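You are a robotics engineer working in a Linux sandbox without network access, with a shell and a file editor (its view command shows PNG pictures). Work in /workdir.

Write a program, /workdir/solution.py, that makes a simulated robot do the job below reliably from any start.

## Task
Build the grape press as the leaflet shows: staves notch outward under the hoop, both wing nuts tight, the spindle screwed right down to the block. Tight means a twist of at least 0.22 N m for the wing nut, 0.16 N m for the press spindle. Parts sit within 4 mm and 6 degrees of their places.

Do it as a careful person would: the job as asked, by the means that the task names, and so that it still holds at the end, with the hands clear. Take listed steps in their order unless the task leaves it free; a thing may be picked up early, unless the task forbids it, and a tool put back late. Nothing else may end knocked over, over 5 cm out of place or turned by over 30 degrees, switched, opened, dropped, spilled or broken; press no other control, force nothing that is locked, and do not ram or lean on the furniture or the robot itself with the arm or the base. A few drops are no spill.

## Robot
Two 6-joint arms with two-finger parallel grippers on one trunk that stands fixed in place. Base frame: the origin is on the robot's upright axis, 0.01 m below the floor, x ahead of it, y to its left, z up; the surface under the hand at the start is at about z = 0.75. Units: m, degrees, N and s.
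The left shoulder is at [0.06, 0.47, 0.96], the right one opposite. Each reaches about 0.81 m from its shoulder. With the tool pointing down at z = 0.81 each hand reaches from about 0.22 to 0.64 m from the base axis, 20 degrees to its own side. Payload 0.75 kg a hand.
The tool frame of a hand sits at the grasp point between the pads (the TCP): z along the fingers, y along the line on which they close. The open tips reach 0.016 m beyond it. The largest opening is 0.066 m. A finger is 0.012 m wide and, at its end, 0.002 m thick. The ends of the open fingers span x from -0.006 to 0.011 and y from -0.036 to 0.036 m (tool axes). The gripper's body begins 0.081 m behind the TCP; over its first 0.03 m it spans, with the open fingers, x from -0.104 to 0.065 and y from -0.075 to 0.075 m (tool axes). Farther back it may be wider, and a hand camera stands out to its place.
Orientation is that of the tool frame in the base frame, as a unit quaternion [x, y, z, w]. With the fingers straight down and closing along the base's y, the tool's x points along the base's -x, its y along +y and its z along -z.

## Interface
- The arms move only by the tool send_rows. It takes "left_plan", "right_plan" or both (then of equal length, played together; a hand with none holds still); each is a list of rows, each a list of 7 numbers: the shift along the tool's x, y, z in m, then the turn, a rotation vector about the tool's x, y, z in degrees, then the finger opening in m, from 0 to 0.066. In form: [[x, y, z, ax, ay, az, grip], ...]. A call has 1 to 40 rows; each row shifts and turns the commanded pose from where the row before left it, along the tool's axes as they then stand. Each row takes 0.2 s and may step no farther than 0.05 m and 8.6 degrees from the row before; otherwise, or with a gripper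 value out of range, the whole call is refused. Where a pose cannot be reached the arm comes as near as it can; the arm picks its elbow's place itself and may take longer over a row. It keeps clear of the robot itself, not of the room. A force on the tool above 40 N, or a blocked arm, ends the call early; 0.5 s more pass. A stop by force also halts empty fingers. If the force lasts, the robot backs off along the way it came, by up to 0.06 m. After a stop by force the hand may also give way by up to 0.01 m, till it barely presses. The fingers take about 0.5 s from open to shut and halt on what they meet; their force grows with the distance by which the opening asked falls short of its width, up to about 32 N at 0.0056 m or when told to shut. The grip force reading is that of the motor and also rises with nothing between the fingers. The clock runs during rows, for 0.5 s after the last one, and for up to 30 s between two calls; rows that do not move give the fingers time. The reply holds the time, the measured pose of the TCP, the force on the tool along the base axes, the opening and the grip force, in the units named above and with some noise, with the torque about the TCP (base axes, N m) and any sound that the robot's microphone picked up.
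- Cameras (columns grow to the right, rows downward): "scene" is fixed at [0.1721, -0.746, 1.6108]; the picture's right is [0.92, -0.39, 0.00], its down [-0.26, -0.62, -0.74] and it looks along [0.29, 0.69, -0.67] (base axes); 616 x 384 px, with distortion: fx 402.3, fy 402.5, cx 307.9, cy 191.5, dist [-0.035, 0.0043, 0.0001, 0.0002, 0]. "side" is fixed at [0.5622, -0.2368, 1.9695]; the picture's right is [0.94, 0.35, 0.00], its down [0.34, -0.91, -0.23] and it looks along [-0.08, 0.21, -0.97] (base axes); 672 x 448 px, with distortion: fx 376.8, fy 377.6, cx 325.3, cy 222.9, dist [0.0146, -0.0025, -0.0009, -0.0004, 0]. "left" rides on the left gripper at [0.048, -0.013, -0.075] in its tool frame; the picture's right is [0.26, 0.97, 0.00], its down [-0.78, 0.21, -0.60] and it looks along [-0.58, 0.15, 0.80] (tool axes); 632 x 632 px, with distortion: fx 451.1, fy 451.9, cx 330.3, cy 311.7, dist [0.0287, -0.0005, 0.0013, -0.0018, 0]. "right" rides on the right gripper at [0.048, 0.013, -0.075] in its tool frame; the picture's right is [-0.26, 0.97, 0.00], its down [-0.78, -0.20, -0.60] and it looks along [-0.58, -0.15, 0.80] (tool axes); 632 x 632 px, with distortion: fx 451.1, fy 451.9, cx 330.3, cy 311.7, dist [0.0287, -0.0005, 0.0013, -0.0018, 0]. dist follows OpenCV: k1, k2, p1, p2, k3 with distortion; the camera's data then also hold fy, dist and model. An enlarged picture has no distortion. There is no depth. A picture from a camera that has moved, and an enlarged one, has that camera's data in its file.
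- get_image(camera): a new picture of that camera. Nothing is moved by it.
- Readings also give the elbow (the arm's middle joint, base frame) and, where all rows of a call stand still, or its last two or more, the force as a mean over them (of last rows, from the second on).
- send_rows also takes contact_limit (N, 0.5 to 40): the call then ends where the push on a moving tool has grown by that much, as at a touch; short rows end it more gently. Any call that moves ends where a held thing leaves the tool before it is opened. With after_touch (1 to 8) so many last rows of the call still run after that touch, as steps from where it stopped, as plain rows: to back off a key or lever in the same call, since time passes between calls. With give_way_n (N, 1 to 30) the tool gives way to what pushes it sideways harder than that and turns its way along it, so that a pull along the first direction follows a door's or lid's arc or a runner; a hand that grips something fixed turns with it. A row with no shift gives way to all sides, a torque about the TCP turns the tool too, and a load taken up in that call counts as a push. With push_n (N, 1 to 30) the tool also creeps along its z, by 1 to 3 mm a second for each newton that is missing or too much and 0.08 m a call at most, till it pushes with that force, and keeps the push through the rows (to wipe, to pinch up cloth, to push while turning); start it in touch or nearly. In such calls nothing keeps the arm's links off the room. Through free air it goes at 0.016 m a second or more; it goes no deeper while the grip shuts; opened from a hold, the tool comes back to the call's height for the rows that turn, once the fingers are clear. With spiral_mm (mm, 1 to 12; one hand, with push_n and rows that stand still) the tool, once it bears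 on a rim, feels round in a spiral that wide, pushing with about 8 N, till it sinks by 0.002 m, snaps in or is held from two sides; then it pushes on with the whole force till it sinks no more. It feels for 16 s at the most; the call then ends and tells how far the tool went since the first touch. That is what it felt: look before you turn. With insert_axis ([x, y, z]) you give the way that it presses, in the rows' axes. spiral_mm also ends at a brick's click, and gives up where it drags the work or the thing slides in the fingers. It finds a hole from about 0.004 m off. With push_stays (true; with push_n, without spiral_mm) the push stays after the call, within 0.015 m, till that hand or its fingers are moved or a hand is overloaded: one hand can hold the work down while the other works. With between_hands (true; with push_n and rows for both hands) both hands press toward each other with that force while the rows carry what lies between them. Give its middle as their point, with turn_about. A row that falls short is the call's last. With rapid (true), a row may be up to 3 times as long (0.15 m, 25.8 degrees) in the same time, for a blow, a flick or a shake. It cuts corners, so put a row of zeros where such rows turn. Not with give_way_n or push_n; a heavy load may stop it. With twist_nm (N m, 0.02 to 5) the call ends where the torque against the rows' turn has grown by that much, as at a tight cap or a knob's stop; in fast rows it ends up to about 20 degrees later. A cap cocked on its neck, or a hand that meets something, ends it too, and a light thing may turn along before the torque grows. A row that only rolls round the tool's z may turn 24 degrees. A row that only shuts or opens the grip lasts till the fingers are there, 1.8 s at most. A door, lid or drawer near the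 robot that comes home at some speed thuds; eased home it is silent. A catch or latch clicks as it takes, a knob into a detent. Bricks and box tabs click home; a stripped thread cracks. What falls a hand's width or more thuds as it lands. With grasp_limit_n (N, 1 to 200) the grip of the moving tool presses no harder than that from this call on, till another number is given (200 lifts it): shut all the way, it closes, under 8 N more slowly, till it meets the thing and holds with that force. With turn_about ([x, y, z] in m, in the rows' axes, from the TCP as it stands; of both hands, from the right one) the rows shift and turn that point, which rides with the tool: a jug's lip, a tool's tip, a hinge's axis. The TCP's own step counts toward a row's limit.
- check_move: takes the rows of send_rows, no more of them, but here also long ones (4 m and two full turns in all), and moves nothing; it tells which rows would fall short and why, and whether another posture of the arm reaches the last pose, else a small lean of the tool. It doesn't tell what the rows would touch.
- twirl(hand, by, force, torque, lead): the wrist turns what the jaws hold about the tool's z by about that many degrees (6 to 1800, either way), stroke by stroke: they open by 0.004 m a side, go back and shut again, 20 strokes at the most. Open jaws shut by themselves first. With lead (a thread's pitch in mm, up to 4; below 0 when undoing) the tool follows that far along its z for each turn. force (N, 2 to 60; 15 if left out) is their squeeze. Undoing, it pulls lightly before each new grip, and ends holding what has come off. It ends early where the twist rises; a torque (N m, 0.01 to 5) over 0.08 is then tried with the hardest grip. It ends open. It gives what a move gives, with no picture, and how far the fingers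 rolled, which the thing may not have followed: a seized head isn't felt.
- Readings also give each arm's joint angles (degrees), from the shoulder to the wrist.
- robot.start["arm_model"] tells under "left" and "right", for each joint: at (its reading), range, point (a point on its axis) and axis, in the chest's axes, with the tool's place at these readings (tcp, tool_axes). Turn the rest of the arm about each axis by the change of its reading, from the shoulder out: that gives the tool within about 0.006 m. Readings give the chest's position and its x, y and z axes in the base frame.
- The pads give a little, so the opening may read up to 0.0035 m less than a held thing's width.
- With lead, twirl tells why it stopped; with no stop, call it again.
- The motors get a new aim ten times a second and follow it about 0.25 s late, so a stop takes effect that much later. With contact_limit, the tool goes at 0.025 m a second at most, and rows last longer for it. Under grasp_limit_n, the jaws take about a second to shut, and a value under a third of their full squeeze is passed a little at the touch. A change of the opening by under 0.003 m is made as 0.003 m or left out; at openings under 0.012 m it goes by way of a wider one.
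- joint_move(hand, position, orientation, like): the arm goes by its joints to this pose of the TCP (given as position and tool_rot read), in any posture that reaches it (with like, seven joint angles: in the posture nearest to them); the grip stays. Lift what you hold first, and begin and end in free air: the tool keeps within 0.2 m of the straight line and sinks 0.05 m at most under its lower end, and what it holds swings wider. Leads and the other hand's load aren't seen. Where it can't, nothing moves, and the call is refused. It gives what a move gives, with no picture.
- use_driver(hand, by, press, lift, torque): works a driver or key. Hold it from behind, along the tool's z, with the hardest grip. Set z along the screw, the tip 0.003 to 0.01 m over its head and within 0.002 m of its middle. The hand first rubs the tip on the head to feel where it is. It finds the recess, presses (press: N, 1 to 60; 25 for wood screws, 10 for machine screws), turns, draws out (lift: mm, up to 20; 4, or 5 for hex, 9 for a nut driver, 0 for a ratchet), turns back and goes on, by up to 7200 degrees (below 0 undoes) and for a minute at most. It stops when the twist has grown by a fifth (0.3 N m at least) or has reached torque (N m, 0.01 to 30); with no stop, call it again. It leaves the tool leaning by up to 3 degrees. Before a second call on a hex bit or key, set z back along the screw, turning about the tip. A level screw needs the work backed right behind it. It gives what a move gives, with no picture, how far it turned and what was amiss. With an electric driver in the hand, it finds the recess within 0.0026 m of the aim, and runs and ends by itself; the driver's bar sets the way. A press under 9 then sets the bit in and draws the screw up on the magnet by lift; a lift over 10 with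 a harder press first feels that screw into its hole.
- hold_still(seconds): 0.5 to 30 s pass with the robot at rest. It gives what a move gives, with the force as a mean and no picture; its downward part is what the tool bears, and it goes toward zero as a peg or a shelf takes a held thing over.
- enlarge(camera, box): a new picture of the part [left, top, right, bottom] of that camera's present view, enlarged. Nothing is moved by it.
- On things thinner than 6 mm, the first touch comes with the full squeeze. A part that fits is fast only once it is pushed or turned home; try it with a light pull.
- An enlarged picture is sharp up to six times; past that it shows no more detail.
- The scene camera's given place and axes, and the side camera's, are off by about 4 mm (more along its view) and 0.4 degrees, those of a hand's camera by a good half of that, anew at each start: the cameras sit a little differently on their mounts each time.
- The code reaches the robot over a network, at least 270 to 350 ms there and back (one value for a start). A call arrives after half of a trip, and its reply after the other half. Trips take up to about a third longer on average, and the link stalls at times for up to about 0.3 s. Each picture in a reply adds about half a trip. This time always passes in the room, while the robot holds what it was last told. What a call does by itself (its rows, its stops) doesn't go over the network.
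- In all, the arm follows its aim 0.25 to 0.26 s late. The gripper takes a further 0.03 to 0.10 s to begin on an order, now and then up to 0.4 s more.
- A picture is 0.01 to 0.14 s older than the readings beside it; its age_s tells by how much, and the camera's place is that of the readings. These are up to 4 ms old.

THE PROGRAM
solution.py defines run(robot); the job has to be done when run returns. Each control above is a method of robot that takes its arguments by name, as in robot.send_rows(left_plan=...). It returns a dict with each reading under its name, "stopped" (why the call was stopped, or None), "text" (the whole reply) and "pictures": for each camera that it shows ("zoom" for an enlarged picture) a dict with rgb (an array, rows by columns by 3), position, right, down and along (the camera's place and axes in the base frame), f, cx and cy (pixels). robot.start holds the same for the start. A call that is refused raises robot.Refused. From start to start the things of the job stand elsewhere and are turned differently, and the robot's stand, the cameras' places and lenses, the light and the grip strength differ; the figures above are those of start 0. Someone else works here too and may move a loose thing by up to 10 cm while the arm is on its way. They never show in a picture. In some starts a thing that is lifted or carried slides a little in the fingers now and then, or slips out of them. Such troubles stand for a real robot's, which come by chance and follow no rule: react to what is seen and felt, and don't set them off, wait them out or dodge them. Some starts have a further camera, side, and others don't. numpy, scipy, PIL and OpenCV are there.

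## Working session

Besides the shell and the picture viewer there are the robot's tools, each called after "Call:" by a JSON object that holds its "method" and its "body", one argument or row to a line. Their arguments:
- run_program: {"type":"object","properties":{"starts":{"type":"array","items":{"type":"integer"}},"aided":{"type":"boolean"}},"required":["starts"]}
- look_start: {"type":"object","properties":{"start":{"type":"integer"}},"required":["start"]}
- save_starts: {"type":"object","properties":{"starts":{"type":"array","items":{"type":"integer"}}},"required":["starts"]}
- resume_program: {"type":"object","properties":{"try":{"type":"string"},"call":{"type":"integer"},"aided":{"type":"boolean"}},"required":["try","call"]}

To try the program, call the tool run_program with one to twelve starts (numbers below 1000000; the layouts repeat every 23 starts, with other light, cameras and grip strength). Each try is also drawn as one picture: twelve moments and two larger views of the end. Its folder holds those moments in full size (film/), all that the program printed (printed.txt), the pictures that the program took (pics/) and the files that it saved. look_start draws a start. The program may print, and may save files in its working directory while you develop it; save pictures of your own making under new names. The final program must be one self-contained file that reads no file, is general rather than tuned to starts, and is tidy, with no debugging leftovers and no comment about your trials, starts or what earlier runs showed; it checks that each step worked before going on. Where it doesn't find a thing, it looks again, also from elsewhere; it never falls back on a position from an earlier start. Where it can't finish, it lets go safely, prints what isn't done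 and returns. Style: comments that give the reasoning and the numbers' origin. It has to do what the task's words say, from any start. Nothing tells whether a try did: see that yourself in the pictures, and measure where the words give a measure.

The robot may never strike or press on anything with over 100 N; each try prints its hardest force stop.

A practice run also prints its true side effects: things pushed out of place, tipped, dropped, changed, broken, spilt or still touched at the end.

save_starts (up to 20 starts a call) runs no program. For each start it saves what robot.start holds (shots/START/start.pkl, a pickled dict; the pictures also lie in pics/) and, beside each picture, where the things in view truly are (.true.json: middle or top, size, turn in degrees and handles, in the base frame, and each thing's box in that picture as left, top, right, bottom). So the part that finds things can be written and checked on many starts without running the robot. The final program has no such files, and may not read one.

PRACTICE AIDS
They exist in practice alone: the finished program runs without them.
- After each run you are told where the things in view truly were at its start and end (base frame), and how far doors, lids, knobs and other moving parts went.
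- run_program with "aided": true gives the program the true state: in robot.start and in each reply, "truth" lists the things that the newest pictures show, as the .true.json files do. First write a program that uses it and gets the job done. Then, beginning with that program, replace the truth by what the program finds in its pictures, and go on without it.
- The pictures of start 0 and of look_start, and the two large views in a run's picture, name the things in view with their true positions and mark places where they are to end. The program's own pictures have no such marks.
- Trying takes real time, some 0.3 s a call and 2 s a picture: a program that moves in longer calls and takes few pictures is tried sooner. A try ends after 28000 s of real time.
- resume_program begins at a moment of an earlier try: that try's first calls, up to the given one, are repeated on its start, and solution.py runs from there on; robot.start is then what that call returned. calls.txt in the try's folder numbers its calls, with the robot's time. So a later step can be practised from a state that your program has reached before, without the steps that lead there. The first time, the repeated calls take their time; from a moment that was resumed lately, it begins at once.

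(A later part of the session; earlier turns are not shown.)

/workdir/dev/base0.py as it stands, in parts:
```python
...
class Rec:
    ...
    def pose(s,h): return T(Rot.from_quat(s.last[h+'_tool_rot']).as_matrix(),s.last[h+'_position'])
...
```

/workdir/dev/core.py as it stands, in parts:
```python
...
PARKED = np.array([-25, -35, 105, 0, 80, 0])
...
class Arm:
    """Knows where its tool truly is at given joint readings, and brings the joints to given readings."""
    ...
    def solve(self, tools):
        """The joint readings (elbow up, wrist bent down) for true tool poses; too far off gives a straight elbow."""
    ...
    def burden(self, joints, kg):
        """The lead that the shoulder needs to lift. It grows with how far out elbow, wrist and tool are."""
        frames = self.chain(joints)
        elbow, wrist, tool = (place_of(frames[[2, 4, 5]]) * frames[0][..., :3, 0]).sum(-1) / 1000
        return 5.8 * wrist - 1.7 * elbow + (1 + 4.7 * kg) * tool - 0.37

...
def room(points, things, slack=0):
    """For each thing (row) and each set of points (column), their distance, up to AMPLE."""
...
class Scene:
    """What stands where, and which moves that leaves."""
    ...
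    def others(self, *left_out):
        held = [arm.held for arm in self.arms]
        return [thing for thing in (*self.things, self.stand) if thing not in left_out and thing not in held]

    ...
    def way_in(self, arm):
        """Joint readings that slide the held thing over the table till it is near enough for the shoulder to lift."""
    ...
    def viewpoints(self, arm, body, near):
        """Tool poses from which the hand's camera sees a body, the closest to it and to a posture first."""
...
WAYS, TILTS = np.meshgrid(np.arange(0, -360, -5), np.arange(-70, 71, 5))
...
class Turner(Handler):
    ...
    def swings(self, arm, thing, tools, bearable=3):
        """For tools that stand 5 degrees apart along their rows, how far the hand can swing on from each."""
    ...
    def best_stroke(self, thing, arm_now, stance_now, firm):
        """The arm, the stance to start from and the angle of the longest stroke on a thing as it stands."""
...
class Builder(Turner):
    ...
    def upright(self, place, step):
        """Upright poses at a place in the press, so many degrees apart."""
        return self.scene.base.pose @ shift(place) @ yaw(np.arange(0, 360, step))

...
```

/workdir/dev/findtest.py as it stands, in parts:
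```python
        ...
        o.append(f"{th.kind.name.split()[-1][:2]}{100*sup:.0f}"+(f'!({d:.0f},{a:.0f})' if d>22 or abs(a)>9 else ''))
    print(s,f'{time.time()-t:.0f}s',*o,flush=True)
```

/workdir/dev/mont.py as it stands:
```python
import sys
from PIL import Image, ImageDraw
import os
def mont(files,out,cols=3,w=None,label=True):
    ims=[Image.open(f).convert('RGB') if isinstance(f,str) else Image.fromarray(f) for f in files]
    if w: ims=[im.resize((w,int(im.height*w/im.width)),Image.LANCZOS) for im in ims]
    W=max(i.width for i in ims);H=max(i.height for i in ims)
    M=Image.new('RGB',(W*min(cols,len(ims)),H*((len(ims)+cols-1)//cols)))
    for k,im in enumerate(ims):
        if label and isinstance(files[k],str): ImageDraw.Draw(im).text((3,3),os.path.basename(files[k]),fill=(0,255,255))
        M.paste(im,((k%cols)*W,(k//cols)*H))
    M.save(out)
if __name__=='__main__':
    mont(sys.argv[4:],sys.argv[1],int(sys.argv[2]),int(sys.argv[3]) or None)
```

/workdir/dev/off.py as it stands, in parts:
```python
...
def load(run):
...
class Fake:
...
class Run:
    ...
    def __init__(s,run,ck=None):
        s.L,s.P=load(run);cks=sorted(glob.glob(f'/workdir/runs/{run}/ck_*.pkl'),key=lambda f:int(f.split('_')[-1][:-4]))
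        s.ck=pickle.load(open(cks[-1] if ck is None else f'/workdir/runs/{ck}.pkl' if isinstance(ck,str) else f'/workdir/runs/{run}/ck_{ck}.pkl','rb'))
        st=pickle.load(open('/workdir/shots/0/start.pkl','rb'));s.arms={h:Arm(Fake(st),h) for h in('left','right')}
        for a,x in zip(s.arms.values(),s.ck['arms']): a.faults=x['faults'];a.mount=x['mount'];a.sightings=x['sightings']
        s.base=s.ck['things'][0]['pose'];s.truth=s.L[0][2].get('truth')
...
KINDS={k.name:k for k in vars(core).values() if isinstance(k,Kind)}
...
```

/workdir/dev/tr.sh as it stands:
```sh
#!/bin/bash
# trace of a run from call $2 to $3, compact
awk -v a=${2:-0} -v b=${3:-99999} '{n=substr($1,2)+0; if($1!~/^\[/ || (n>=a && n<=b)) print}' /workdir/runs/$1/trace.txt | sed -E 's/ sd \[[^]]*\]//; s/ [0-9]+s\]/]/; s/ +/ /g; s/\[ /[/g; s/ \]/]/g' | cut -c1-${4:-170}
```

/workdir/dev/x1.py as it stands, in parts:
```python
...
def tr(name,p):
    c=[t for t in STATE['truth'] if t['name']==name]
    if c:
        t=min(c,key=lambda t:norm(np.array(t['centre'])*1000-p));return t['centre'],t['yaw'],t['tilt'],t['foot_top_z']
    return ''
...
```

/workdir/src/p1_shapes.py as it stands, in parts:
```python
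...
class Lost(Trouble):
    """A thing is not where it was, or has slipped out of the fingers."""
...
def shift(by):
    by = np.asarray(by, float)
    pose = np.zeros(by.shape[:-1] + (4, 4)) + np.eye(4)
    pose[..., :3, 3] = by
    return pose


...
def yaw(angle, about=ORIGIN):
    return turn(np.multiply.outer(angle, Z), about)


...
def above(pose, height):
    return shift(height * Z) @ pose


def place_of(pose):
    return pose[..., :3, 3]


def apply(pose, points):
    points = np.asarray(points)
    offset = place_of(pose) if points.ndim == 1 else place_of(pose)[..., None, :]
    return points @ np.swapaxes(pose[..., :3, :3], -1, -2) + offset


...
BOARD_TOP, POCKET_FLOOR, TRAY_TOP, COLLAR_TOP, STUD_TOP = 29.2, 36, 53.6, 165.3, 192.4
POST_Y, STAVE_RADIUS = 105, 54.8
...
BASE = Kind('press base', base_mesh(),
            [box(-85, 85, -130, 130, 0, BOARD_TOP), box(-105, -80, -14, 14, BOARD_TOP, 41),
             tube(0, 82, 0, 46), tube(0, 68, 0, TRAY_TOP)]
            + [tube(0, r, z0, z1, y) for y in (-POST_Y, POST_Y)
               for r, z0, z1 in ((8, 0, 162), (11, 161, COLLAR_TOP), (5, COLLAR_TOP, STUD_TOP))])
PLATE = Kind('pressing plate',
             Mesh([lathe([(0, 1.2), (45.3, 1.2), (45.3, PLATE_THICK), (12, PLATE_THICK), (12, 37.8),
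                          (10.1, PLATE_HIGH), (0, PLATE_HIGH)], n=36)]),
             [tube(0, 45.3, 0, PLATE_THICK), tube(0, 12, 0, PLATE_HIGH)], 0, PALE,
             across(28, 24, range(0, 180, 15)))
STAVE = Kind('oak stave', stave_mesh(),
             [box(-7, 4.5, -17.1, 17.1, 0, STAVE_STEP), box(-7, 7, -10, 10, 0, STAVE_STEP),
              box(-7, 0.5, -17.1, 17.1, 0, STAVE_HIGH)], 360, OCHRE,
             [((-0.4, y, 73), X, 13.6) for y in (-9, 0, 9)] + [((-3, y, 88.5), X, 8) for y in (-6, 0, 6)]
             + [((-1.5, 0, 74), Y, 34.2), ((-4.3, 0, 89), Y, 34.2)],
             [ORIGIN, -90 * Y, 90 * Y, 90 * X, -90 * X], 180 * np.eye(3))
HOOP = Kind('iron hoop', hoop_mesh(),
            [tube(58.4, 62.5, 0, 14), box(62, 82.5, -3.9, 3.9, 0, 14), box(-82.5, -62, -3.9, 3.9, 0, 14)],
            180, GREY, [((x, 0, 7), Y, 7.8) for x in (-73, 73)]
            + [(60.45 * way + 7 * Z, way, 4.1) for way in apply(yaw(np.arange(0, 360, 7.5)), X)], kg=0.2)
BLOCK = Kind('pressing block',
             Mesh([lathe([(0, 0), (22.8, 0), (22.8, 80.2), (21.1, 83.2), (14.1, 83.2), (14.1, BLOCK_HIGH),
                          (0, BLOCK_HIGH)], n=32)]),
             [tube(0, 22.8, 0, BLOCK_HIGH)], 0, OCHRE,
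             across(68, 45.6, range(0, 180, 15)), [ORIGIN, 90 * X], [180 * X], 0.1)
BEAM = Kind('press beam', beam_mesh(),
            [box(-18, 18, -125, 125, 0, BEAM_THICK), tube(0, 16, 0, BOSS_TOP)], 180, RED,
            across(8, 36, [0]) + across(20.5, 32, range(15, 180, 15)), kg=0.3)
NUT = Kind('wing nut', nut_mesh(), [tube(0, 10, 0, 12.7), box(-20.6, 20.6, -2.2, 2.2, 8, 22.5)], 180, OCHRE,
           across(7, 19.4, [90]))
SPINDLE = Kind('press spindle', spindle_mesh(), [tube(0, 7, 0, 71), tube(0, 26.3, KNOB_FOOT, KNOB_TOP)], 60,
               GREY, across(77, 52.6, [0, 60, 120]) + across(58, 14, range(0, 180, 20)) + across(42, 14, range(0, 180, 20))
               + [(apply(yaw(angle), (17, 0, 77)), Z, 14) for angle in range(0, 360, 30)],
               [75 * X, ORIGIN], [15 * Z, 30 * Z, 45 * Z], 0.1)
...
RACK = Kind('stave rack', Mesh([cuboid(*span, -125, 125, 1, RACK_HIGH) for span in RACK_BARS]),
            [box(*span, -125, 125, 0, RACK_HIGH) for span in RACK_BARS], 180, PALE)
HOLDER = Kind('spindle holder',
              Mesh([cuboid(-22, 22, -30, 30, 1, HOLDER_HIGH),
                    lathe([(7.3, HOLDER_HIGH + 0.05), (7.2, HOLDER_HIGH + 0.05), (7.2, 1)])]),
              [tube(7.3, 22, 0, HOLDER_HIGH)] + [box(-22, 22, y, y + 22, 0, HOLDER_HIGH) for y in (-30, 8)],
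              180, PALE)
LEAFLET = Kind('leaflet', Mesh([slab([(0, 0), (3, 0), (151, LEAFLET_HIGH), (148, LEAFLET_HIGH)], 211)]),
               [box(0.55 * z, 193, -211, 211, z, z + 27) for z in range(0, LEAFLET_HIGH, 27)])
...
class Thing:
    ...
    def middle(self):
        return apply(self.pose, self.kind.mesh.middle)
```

```bash
cd /workdir; sed -n 30,42p /tmp/mon.txt; cat > dev/sum.sh <<'EOF'
#!/bin/bash
/workdir/dev/tr.sh $1 ${2:-0} ${3:-99999} 200 | grep -E "TAKE|put |LOST|FOUND|SLIDE|END|START|!" | sed -E '/FOUND/!s/\(\[.*//; s/oak stave/st/; s/send_rows stopped in//; s/; the comm.*//; s/ \(the readings.*//; s/TAKE //; s/(\.[0-9]{2})[0-9]+/\1/g' | cut -c1-130 | awk '/put True/{printf " >%s", $4; next} /passed its limit/{printf " F";next} {printf "\n%s", $0}'; echo
EOF
cat > dev/td.sh <<'EOF'
#!/bin/bash
/workdir/dev/tr.sh $1 $2 $3 ${4:-130} | awk '/check_hold/{if(h && k!=$1)print h; h=$0;k=$1;next} {if(h)print h;h="";print} END{if(h)print h}'
EOF
chmod +x dev/*.sh; dev/sum.sh 029_start0 470; dev/sum.sh 029_start3 520;  dev/sum.sh 029_start20 400; dev/td.sh 029_start6 1095 1139
```

```text
03:18:04
Mem:            3984        3799          95          13         318         185
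  RSS %CPU CMD
03:19:04
Mem:            3984        3889          99          13         224          95
  RSS %CPU CMD

[471] st left 8.0 [-3. -6. 88.5] tilt 40 cost 7.1 goal 0 at [222.3 455.7 -2.1 0.1 77.1]  >25
[517] LOST st [55.4 -0. 36.2 0.8 -0.5] ['leave']
[532] FOUND st [55.4 -0.9 35.4 0.2 0.1] ([0.55, 0.04, 0.83], -3.0, 0, [0.78, 0.88])
[536] iron hoop left 7.8 [-73. 0. 7.] tilt 20 cost 0.4 goal 0 at [171.2 316.1 0.2 0.2 10.9] 
[750] put False 205 >7
[764] iron hoop left 7.8 [73. 0. 7.] tilt 30 cost 0.2 goal 1 at [-188.2 277.6 1. 0.3 91.2]  >54
[840] pressing block right 45.6 [0. 0. 68.] tilt 50 cost 1.1 goal 3 at [38. -229.1 1.3 0.2 7.]  >22
[882] press beam right 32 [0. 0. 20.5] tilt 50 cost 3.1 goal 0 at [157.7 -369.6 0. 0.7 8.]  >20
[922] wing nut right 19.4 [0. 0. 7.] tilt 40 cost 0.9 goal 10 at [-84.2 -354.2 0.9 0.2 143.7] 
[949] START NUT True 19
[1002] !  row 15 (right hand): the held thing left the tool
[1032] !  row 18 (right hand): the held thing left the tool
[1051] !  row 20 (right hand): the held thing left the tool
[1094] wing nut right 19.4 [0. 0. 7.] tilt 30 cost 8.6 goal None at [-184.7 -298.7 1. 0. 144.5]  >8
[1121] wing nut left 19.4 [0. 0. 7.] tilt 30 cost 0.5 goal 3 at [-120.6 -49.3 0.7 0.1 16.3] 
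[1130] !  row 5 (left hand): the held thing left the tool
[1130] LOST wing nut [-121.7 -50.8 47.4 0.2 16.5] ['fetch', 'take', 'travel', 'follow', 'send']
[1144] FOUND wing nut [-120.3 -50.9 0.4 0.1 13.4] ([0.38, 0.00, 0.76], 10.0, 0, [0.75, 0.77])
[1148] wing nut left 19.4 [0. 0. 7.] tilt 30 cost 0.5 goal 3 at [-121.2 -51.3 0.4 0.1 13.6] 
[1175] !  row 4 (left hand): the held thing left the tool
[1175] LOST wing nut [1.9 108.8 229. 8. -104.6] ['start_nut', 'drive', 'travel', 'follow', 'send']
[1189] FOUND wing nut [-0.3 104.9 190. 0.4 63.9] ([0.50, 0.15, 0.95], -119.0, 0, [0.93, 0.96])
[1319] press spindle right 52.6 [0. 0. 77.] tilt 17 cost 6.4 goal 24 at [17.4 -376.1 5.1 73.3 -162.9]  >21 F
[1519] END real 3137 cpu 298
 >9
[529] st right 8.0 [-3. 0. 88.5] tilt 30 cost 1.6 goal 6 at [-203.1 79. -0.8 0.1 35.]  >16
[565] st left 34.2 [-4.3 0. 89.] tilt 30 cost 10.0 goal None at [-209.6 315.2 0.1 0.4 -101.6] 
[572] !  row 5 (left hand): the held thing left the tool
[572] LOST st [-210. 317. 44.8 0.2 -101.4] ['fetch', 'take', 'travel', 'follow', 'send']
[586] FOUND st [-226.9 321. 20.8 89.9 -95.6] ([0.23, 0.24, 0.75], -100.0, 90, [0.73, 0.76])
[590] st left 13.6 [-0.4 9. 73.] tilt 30 cost 1.3 goal None at [-226.1 319.1 18.4 89.9 -95.5]  >10
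[617] st left 13.6 [-0.4 -9. 73.] tilt 30 cost 0.1 goal None at [-153.3 114.4 17.8 89.9 -54.8]  >6
[640] st left 13.6 [-0.4 -9. 73.] tilt 30 cost 0.1 goal None at [-155.9 96.3 17.7 89.9 -70.4]  >10
[665] st left 13.6 [-0.4 -9. 73.] tilt 30 cost 0.1 goal None at [-156. 97.6 17.8 89.9 -70.4]  >7
[689] st left 13.6 [-0.4 -9. 73.] tilt 30 cost 0.1 goal None at [-154.8 96.5 17.6 89.8 -70.5]  >7
[709] END real 1369 cpu 223
 >9
[410] st right 34.2 [-1.5 0. 74.] tilt 50 cost 996.5 goal 4 at [-308.6 -64.1 0.3 0.3 -83.3]  >19
[449] st left 34.2 [-4.3 0. 89.] tilt 30 cost 0.1 goal None at [43.2 277.5 0.7 0.1 179.8]  >11
[477] st left 34.2 [-1.5 0. 74.] tilt 30 cost 0.1 goal None at [-324.8 60.3 0.4 0.3 22.8]  >8
[502] st left 34.2 [-1.5 0. 74.] tilt 30 cost 0.1 goal None at [-323.2 58.8 0.8 0.3 -7.2]  >13
[534] st left 34.2 [-1.5 0. 74.] tilt 30 cost 0.1 goal None at [-323.8 59.2 0.8 0.3 -6.9]  >12
[562] st left 34.2 [-1.5 0. 74.] tilt 30 cost 0.1 goal None at [-324.7 59.9 0.7 0.3 -126.8]  >10
[587] END real 1085 cpu 175
[1096] inspected wing nut [-156.3 -20.6 -0.4 0.1 22.7]
[1096] TAKE wing nut left 19.4 [0. 0. 7.] tilt 40 cost 0.7 goal 2 at [-156.3 -20.6 -0.4 0.1 22.7] ([0.38, 0.002, 0.756], -164.0, 0
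[1098] settle True 1 [-0.3 -0.5 1.2 -0.6 0.6 -0.1] q [70.8 52.5 67.2 -45.1 61.6 108.8]
[1099] check_place sup 0.61 n 188 [0. -0. 0.6 -0.1 -0.2 -0.5]
[1100] settle True 1 [0.8 0.8 0.4 0. -0. -0.] q [71. 55.6 67.2 -47.2 59.6 111.3]
[1101] check_place sup 0.54 n 175 [-0.6 -0.1 -0.4 -0. -0.2 1.2]
[1103] settle True 2 [0.4 -0.4 0.1 -0.8 0.3 -0.6] q [71. 55.6 67.2 -46.9 59.3 112.2]
[1104] grip 0 gap 18.1
[1106] check_hold sup 0.65 n 138 [-0.3 -0.6 -0.1 0.2 -0.3 -0.6]
[1108] settle True 1 [-0.6 -0.3 -2.7 0.2 0.1 0.1] q [48.7 36.6 62.6 -38.3 61.1 73.4]
[1111] check_hold sup 0.65 n 205 [-0.2 0.1 0.4 -0.8 0.7 0.3]
[1119] settle False 8 [-1.3 1. -0.9 0.5 0.3 0.2] q [48.8 36.9 62.8 -38.6 61.4 74.2]
[1120] lower [1.4 0.1 0.3 0. -0.2 0.2]
[1122] swing left 115 press False gap 17.7 tq [-0.1 -0.3 0.2]
[1125] check_hold sup 0.43 n 222 [3.5 -0.3 1.3 1.9 -0. 1.9]
[1125] misfit [0.4 -1.9 0.1 62.9]
[1125] START NUT True 19
[1127] grip 33.2 gap 32.7
[1131] LEFT [0.6 100.7 188.2 2.3 -113.7]
[1137] inspected wing nut [3.1 105.9 189.4 2.1 -112.2]
[1139] END real 2233 cpu 254
```

View /workdir/runs/029_start0/film.png

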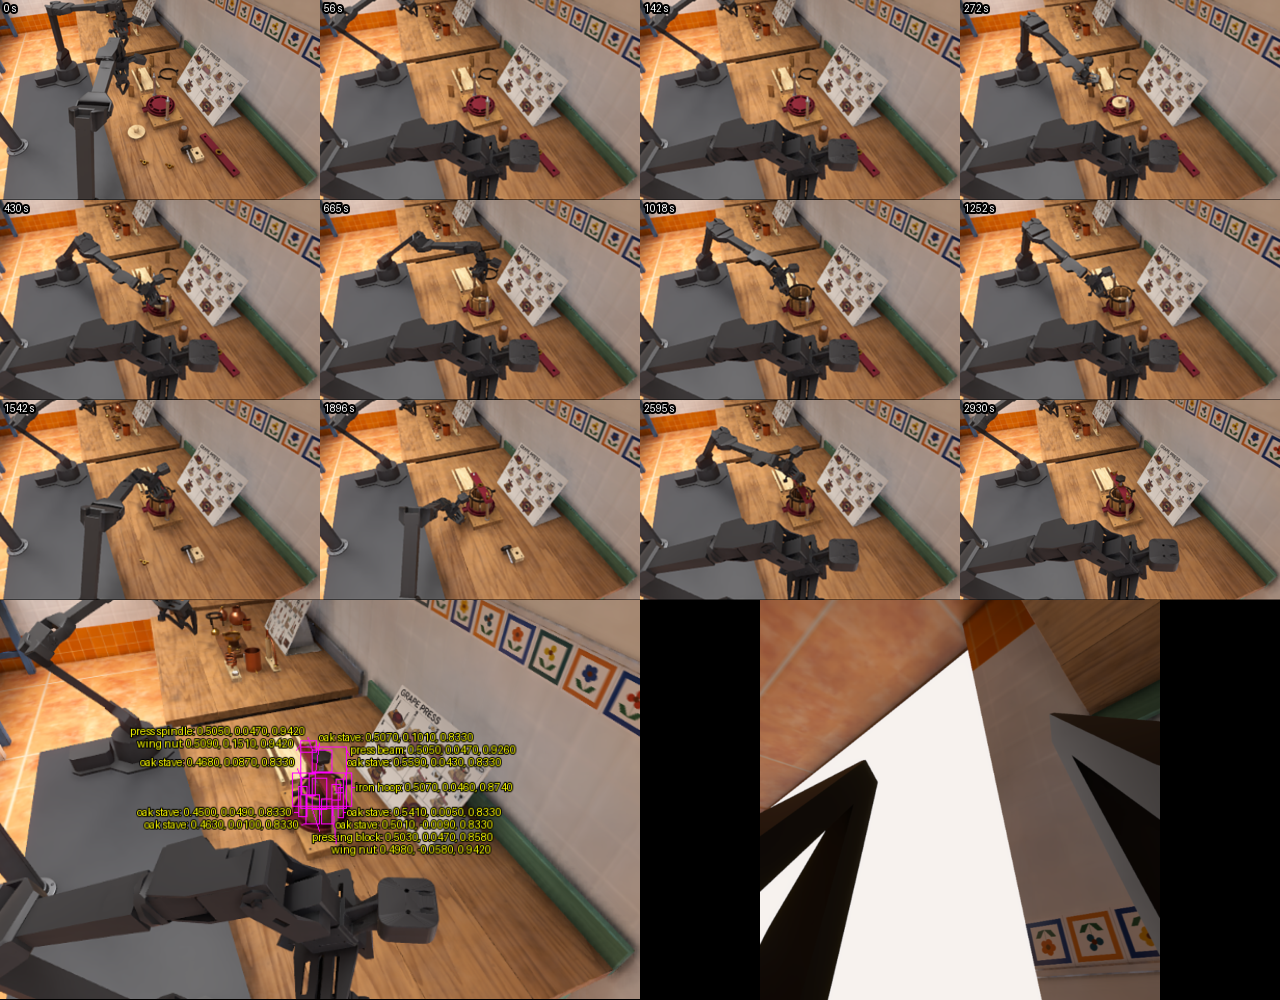

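```bash
cd /workdir; pkill -f "sleep 60"; pkill -f mon.txt; cat > dev/plantest.py <<'EOF'
"dry run of the planner: plantest.py what seed layouts..."
from off import *
def layout(s,seed=0):
    rng=np.random.default_rng([s,seed]);L=pickle.load(open('layouts.pkl','rb'))[s];return L
if __name__=='__main__': print(layout(20))
EOF
dev/py plantest.py | cut -c1-600; ps aux | grep -c "sleep 60"; head -c 400 shots/20/pics/000_side.true.json
```

```text
{'press': array([[  0.99,  -0.12,   0.  , 622.47],
       [  0.12,   0.99,   0.  , -21.28],
       [  0.  ,   0.  ,   1.  , 741.  ],
       [  0.  ,   0.  ,   0.  ,   1.  ]]), 'things': [{'name': 'oak stave', 'centre': [0.446, 0.47, 0.788], 'size': [0.014, 0.035, 0.095], 'yaw': -105.0, 'tilt': 0, 'foot_top_z': [0.741, 0.836], 'box': [509, 255, 532, 272]}, {'name': 'oak stave', 'centre': [0.425, 0.312, 0.788], 'size': [0.014, 0.035, 0.095], 'yaw': 103.0, 'tilt': 0, 'foot_top_z': [0.741, 0.836], 'box': [378, 202, 406, 276]}, {'name': 'oak stave', 'centre': [0.541, 0.243, 0.788], 'size': [0.014, 0.035, 0.095], 'yaw': -173.0, 'tilt': 0, 'foot_top_z': [0.741, 0.836], 'box': [278, 294, 312, 348]}, {'name': 'oak stave', 'centre': 
2
{"time_s": 0.0, "things": [{"name": "oak stave", "centre": [0.446, 0.47, 0.788], "size": [0.014, 0.035, 0.095], "yaw": -105.0, "tilt": 0, "foot_top_z": [0.741, 0.836], "box": [125, 148, 152, 176]}, {"name": "oak stave", "centre": [0.425, 0.312, 0.788], "size": [0.014, 0.035, 0.095], "yaw": 103.0, "tilt": 0, "foot_top_z": [0.741, 0.836], "box": [187, 189, 204, 215]}, {"name": "oak stave", "centre":
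```

```bash
cd /workdir; ps aux | grep -E "sleep|mon" | head -5; cat > dev/plantest.py <<'EOF'
"dry run of the planner: plantest.py what seed layouts...   (what: letters of psHbBnS; F = each stave falls once)"
from off import *
def middle_of(k,p): d=apply(p,k.mesh.corners);return (d.min(0)+d.max(0))/2
class Dry(Builder):
    def __init__(s,n,seed):
        s.rng=rng=np.random.default_rng([n,seed]);L=pickle.load(open('layouts.pkl','rb'))[n];st=pickle.load(open('/workdir/shots/0/start.pkl','rb'))
        s.arms=[Arm(Fake(st),h) for h in('left','right')];P=L['press'];s.scene=sc=Scene(s.arms,Thing(BASE,P));s.out=[];s.fall=0
        for a in s.arms:
            a.joints=PARKED+0.
            if seed: a.faults[:12]=rng.normal(size=12)*[4,4,4,.1,.1,.2,.4,.5,.5,2,2,2]
        sc.things+=[Thing(RACK,P@shift([0,310,0])),Thing(HOLDER,P@shift([55,-345,0]))]
        for t in L['things']:
            k=KINDS[t['name']];c=np.r_[np.array(t['centre'][:2])*1000,sc.table]
            if k is not SPINDLE: sc.things.append(Thing(k,shift(c)@yaw(t['yaw']+(90 if k in(HOOP,BEAM) else 0))))
            elif t['centre'][2]*1000-sc.table>30: sc.things.append(Thing(k,P@shift([55,-345,0])))
            else:
                ps=[shift(c-middle_of(k,p)*[1,1,0])@p for p in yaw(rng.uniform(0,360,60))@k.rests[0]]
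                sc.things.append(Thing(k,max(ps,key=lambda p:min(0,room(apply(p,k.dots)[None],sc.things).min()))))
        ls=[Thing(LEAFLET,P@shift([x,y,0])) for x in(190,205,225) for y in(-50,0,-100,-75,-25)]
        sc.things.append(max(ls,key=lambda l:min(8,min(room(apply(t.pose,t.kind.dots)[None],[l]).min() for t in sc.things))))
    def inspect(s,arm,thing,near):
        if next(s.scene.viewpoints(arm,thing.body,near),None) is None: s.out.append('NOVIEW')
    def take(s,thing,c):
        a=c.arm;a.joints=q=a.solve(thing.pose@c.grasp);a.held,a.in_hand,a.gap=thing,inv(c.grasp),c.width;r=a.solve(c.target@c.grasp)
        w=s.scene.way_in(a);b=a.burden(w[-1] if w else q,thing.kind.kg)
        s.out.append(f"{thing.kind.name.split()[-1][:2]}{a.name[0].upper()}{c.width:.0f}{'>' if c.goal is None else '='+str(c.goal) if thing.kind is STAVE else ''}"+(f'[e{q[2]:.0f}]' if q[2]<50 else '')+(f'[E{r[2]:.0f}]' if r[2]<50 else '')+(f'[b{b:.1f}]' if b>3.7 else ''))
        if s.fall and thing.kind.name in s.fall and not hasattr(thing,'fell'):
            thing.fell=1;a.held=None;k=thing.kind
            for _ in range(200):
                i=s.rng.integers(1,len(k.rests));p=shift(np.r_[thing.middle[:2]+s.rng.normal(size=2)*30,s.scene.table])@yaw(s.rng.uniform(0,360))@k.rests[i]
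                for h in (0,18):
                    g=room(apply(above(p,h),k.dots)[None],s.scene.others(thing)).min()
                    if -.5<g<(1 if h else 99): thing.pose=above(p,h);s.out.append(f'FELL{i}');raise Lost(thing)
    def find_again(s,*a): pass
    def put(s,arm,seat,depth): arm.held.pose=seat;arm.joints=arm.solve(seat@inv(arm.in_hand));return True
    def start_nut(s,arm,seat):
        s.put(arm,seat,0);s.out.append(f'sw{s.swings(arm,arm.held,yaw(WAYS[0],place_of(seat))@arm.tool,6)[0]}');return True
    def release(s,arm,*a): arm.held=None
    leave=release
    def screw_down(s,th):
        arm=st=None;A=[]
        for i in range(5):
            arm,st,a=s.best_stroke(th,arm,st,False);th.pose=th.pose@yaw(-a);A.append(a)
        s.out.append(f'turn{np.mean(A):.0f}')
if __name__=='__main__':
  for n in [int(a) for a in sys.argv[3:]] or range(23):
    j=Dry(n,int(sys.argv[2]));t=time.time();sc=j.scene;P=sc.base.pose;w=sys.argv[1];j.fall='oak stave pressing block'*('F' in w)
    done={PLATE:[P@shift(TRAY_TOP*Z)],STAVE:j.upright(36*Z,45)@shift(STAVE_RADIUS*X),HOOP:[P@shift(117*Z)],BLOCK:[P@shift(65.4*Z)],BEAM:[P@shift(COLLAR_TOP*Z)],NUT:P@shift([[0,105,181.3],[0,-105,181.3]]),SPINDLE:[]}
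    for c,f,k in zip('psHbBnS',(j.lay_plate,j.stand_staves,j.slip_on_hoop,j.stand_block,j.lay_beam,j.screw_on_nuts,j.screw_in_spindle),done):
        try:
            if c in w: f();continue
        except Trouble as e:
            j.out.append(f'**{str(e)[:8]}**')
            for a in j.arms: a.held=None
        for th,p in zip([x for x in sc.things if x.kind is k],done[k]): th.pose=th.seat=p
    print(n,place_of(P)[:2].round(),f'{time.time()-t:.0f}s',' '.join(j.out),flush=True)
EOF
(dev/py plantest.py psHbBnS 0 $(seq 0 2 22) > /tmp/p0.txt 2>&1 &) ; dev/py plantest.py psHbBnS 0 $(seq 1 2 22) > /tmp/p1.txt 2>&1; sleep 25; sort -n /tmp/p0.txt /tmp/p1.txt | sed 's/ st/ /g'
```

```text
root      5966  0.3  0.0      0     0 ?        I    01:49   0:28 [kdamond.0]
agent     7464  0.0  0.0   7696  3440 ?        S    04:08   0:00 sleep 60
agent     7483  0.0  0.0   4320  2676 ?        S    04:08   0:00 grep -E sleep|mon
      ~~~~~^^^^^^^^^^^
    j=Dry(n,int(sys.argv[2]));t=time.time();sc=j.scene;P=sc.base.pose;w=sys.argv[1];j.fall='oak ave pressing block'*('F' in w)
    k=KINDS[t['name']];c=np.r_[np.array(t['centre'][:2])*1000,sc.table]
  File "/workdir/dev/plantest.py", line 13, in __init__
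  File "/workdir/dev/plantest.py", line 47, in <module>
0 [509.  56.] 27s plL24 L34=3 L8=2 L34=7 L14=6 L8=5 L8=4 L8=0[E39] L14> L8=1 hoL8 blR46 beR32 nuR19 sw100 turn120 nuR19> nuL19 sw125 turn153 spR53 turn115
KeyError: 'copper coil'
Traceback (most recent call last):
1 [528. -29.] 25s plR24 L34=7[E48] L34=3 L8=5 L8=4 L34> R8=6 L14> R34=1 L34=2 L14> R34=0 hoL4> hoR8 blR46 beR32 nuR19 sw115 turn127 nuR19>[e50] nuL19 sw100 turn120 spR53 turn95
2 [ 548. -132.] 30s plR24 R8=6 R34=4 L34=3 L14> R34=1 L14> R8=5 L34> R8=0 L34> R8=2 L34> R8=7 **no hand ** blR46 beR32[e48] nuR19 sw135 turn180 nuR19> nuR19 sw75 turn71 spR53 turn130
3 [485. -96.] 46s plR24 L34=3 L8=5 L34=4[E48] L14> R34=1 L34=2 L34> R14=0 L34> R8=6 L34> R8=7 hoL4> hoR8 blR46 beR32 nuR19 sw135 turn180 nuR19> nuL19 sw95 turn95 spR14> spR53 turn150
4 [487.  -7.] 35s plR24 L34=7 L34=3 L8=6 L8=5 L8=4 L8=2 L14> R34=1 L34=0 hoL4> hoL8 blR46 beR32 nuR19 sw0 turn90 nuR19> nuL19 sw110 turn134 spR14> spR53 turn105
5 [489.  99.] 27s plR24 L34=7 L34=4 L8=2 L8=3 L8=0 L8=6 L8=5 L8=1 hoL8 blR46 beR32 nuR19 sw95 turn94 nuR19> nuL19 sw180 turn180 spR14> spL53 turn145
6 [531.   3.] 25s plR24 L34=7 L8> R34=1 L34=0 L34=3 L8=2 L34=4 L8> R8=6 L14=5[e46] hoL4> hoL8 blR46 beR32 nuR19 sw115 turn126 nuR19>[e47] nuL19 sw115 turn124 spR53 turn80
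7 [535.   8.] 28s plR24 L34=7 L14> R34=1 L8=2 L14=4 L34=3 L8=5 L14> R8=6 L8> L34=0[E39] hoL8 blR46 beR32 nuR19 sw115 turn124 nuR19> nuL19 sw110 turn126 spR14> spR53 turn85
8 [515. -91.] 34s plR24 R34=1 R34=4 L34=3 L34=2 L8=5[E48] L8> R8=6 L14> R8=0[E50] L34> R8=7[E49] hoL4> hoR8 blR46 beR32[b3.8] nuR19 sw125 turn180 nuR19 sw60 turn90 spR53 turn130
9 [507.  -9.] 24s plR24 L34=7 L34=3 L8=4 L8=5 L8=2 L14> R8=6 L14> R34=1 L14> R34=0 hoL8 blR46 beR32 nuR19 sw120 turn129 nuR19> nuL19 sw125 turn131 spR53 turn100
10 [505.  34.] 30s plR24 L34=0 L34=3 L8=2 L34=7 L8=4 L8=6 L34> L8=5 L8> R34=1 hoL4> hoL8 blR46 beR32 nuR19 sw105 turn125 nuR19> nuL19 sw115 turn147 spR53 turn110
11 [565. -28.] 58s plR24 R14=6 L8=5 L34=3 L34=2 L14> R34=0[E40] L34=4[E46] L14> R34=1 L8> R34> R34> R34> R34> **no grasp** hoL4> hoR8 blR46 beR32[b3.8] nuR19 sw110 turn111 nuR19> nuL19 sw100 turn95 spR14> spR53 turn80
12 [ 527. -104.] 35s plR24 R34=4 R8=2 L34=3 L34> R8=6 L34> R8=5 L14> R34=0 L14> R34=1 L34> R8=7[E50] hoL4> hoR8 blR46 beR32 nuR19 sw145 turn180 nuR19 sw60 turn80 spR53 turn130
13 [495. -27.] 33s plR24 L8=5 L34=7 L34=3 L8=4 L8=2 L8> R8=6 L14> R34=1 L34> R34=0 hoL4> hoR8 blR46 beR32 nuR19 sw80 turn142 nuR19> nuL19 sw115 turn129 spR53 turn110
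15 [562. -32.] 42s plR24 L8> R34=1 R34=5 L34=3 L34=4 L34=2[E48] L8> R8=6 L34> R34=0[E39] L34> L34> L34> L34> L34> **no grasp** hoL4> hoR8 blR46 beR32 nuR19 sw110 turn124 nuR19> nuL19 sw100 turn95 spR53 turn80
17 [535.  35.] 40s plR24 L34=7 L34=3 L34=4 L8=6 L14=5 L34=0 L8=2 L14> R34=1[E42] hoL4> hoL8 blR46 beR32 nuR19 sw115 turn111 nuR19> nuL19 sw115 turn126 spR14> spL53 turn95
19 [556. -60.] 68s plR24 R34=0 L14=5 L34=3 L8> R8=4 L8> R8=6 L8> R34=1 L34=2 L34> L34> L34> L34> L34> **no grasp** hoL4> hoR8 blR46 beR32 nuR19 sw105 turn125 nuR19> nuL19 sw95 turn93 spR53 turn100
21 [516. -29.] 24s plR24 R8=6 L14=2 L8=5 L34=3 L8=4 L34=7 L14> R34=1 L14> R34=0 hoL4> hoR8 blR46 beR32 nuR19 sw110 turn134 nuR19> nuL19 sw115 turn125 spR53 turn100
```

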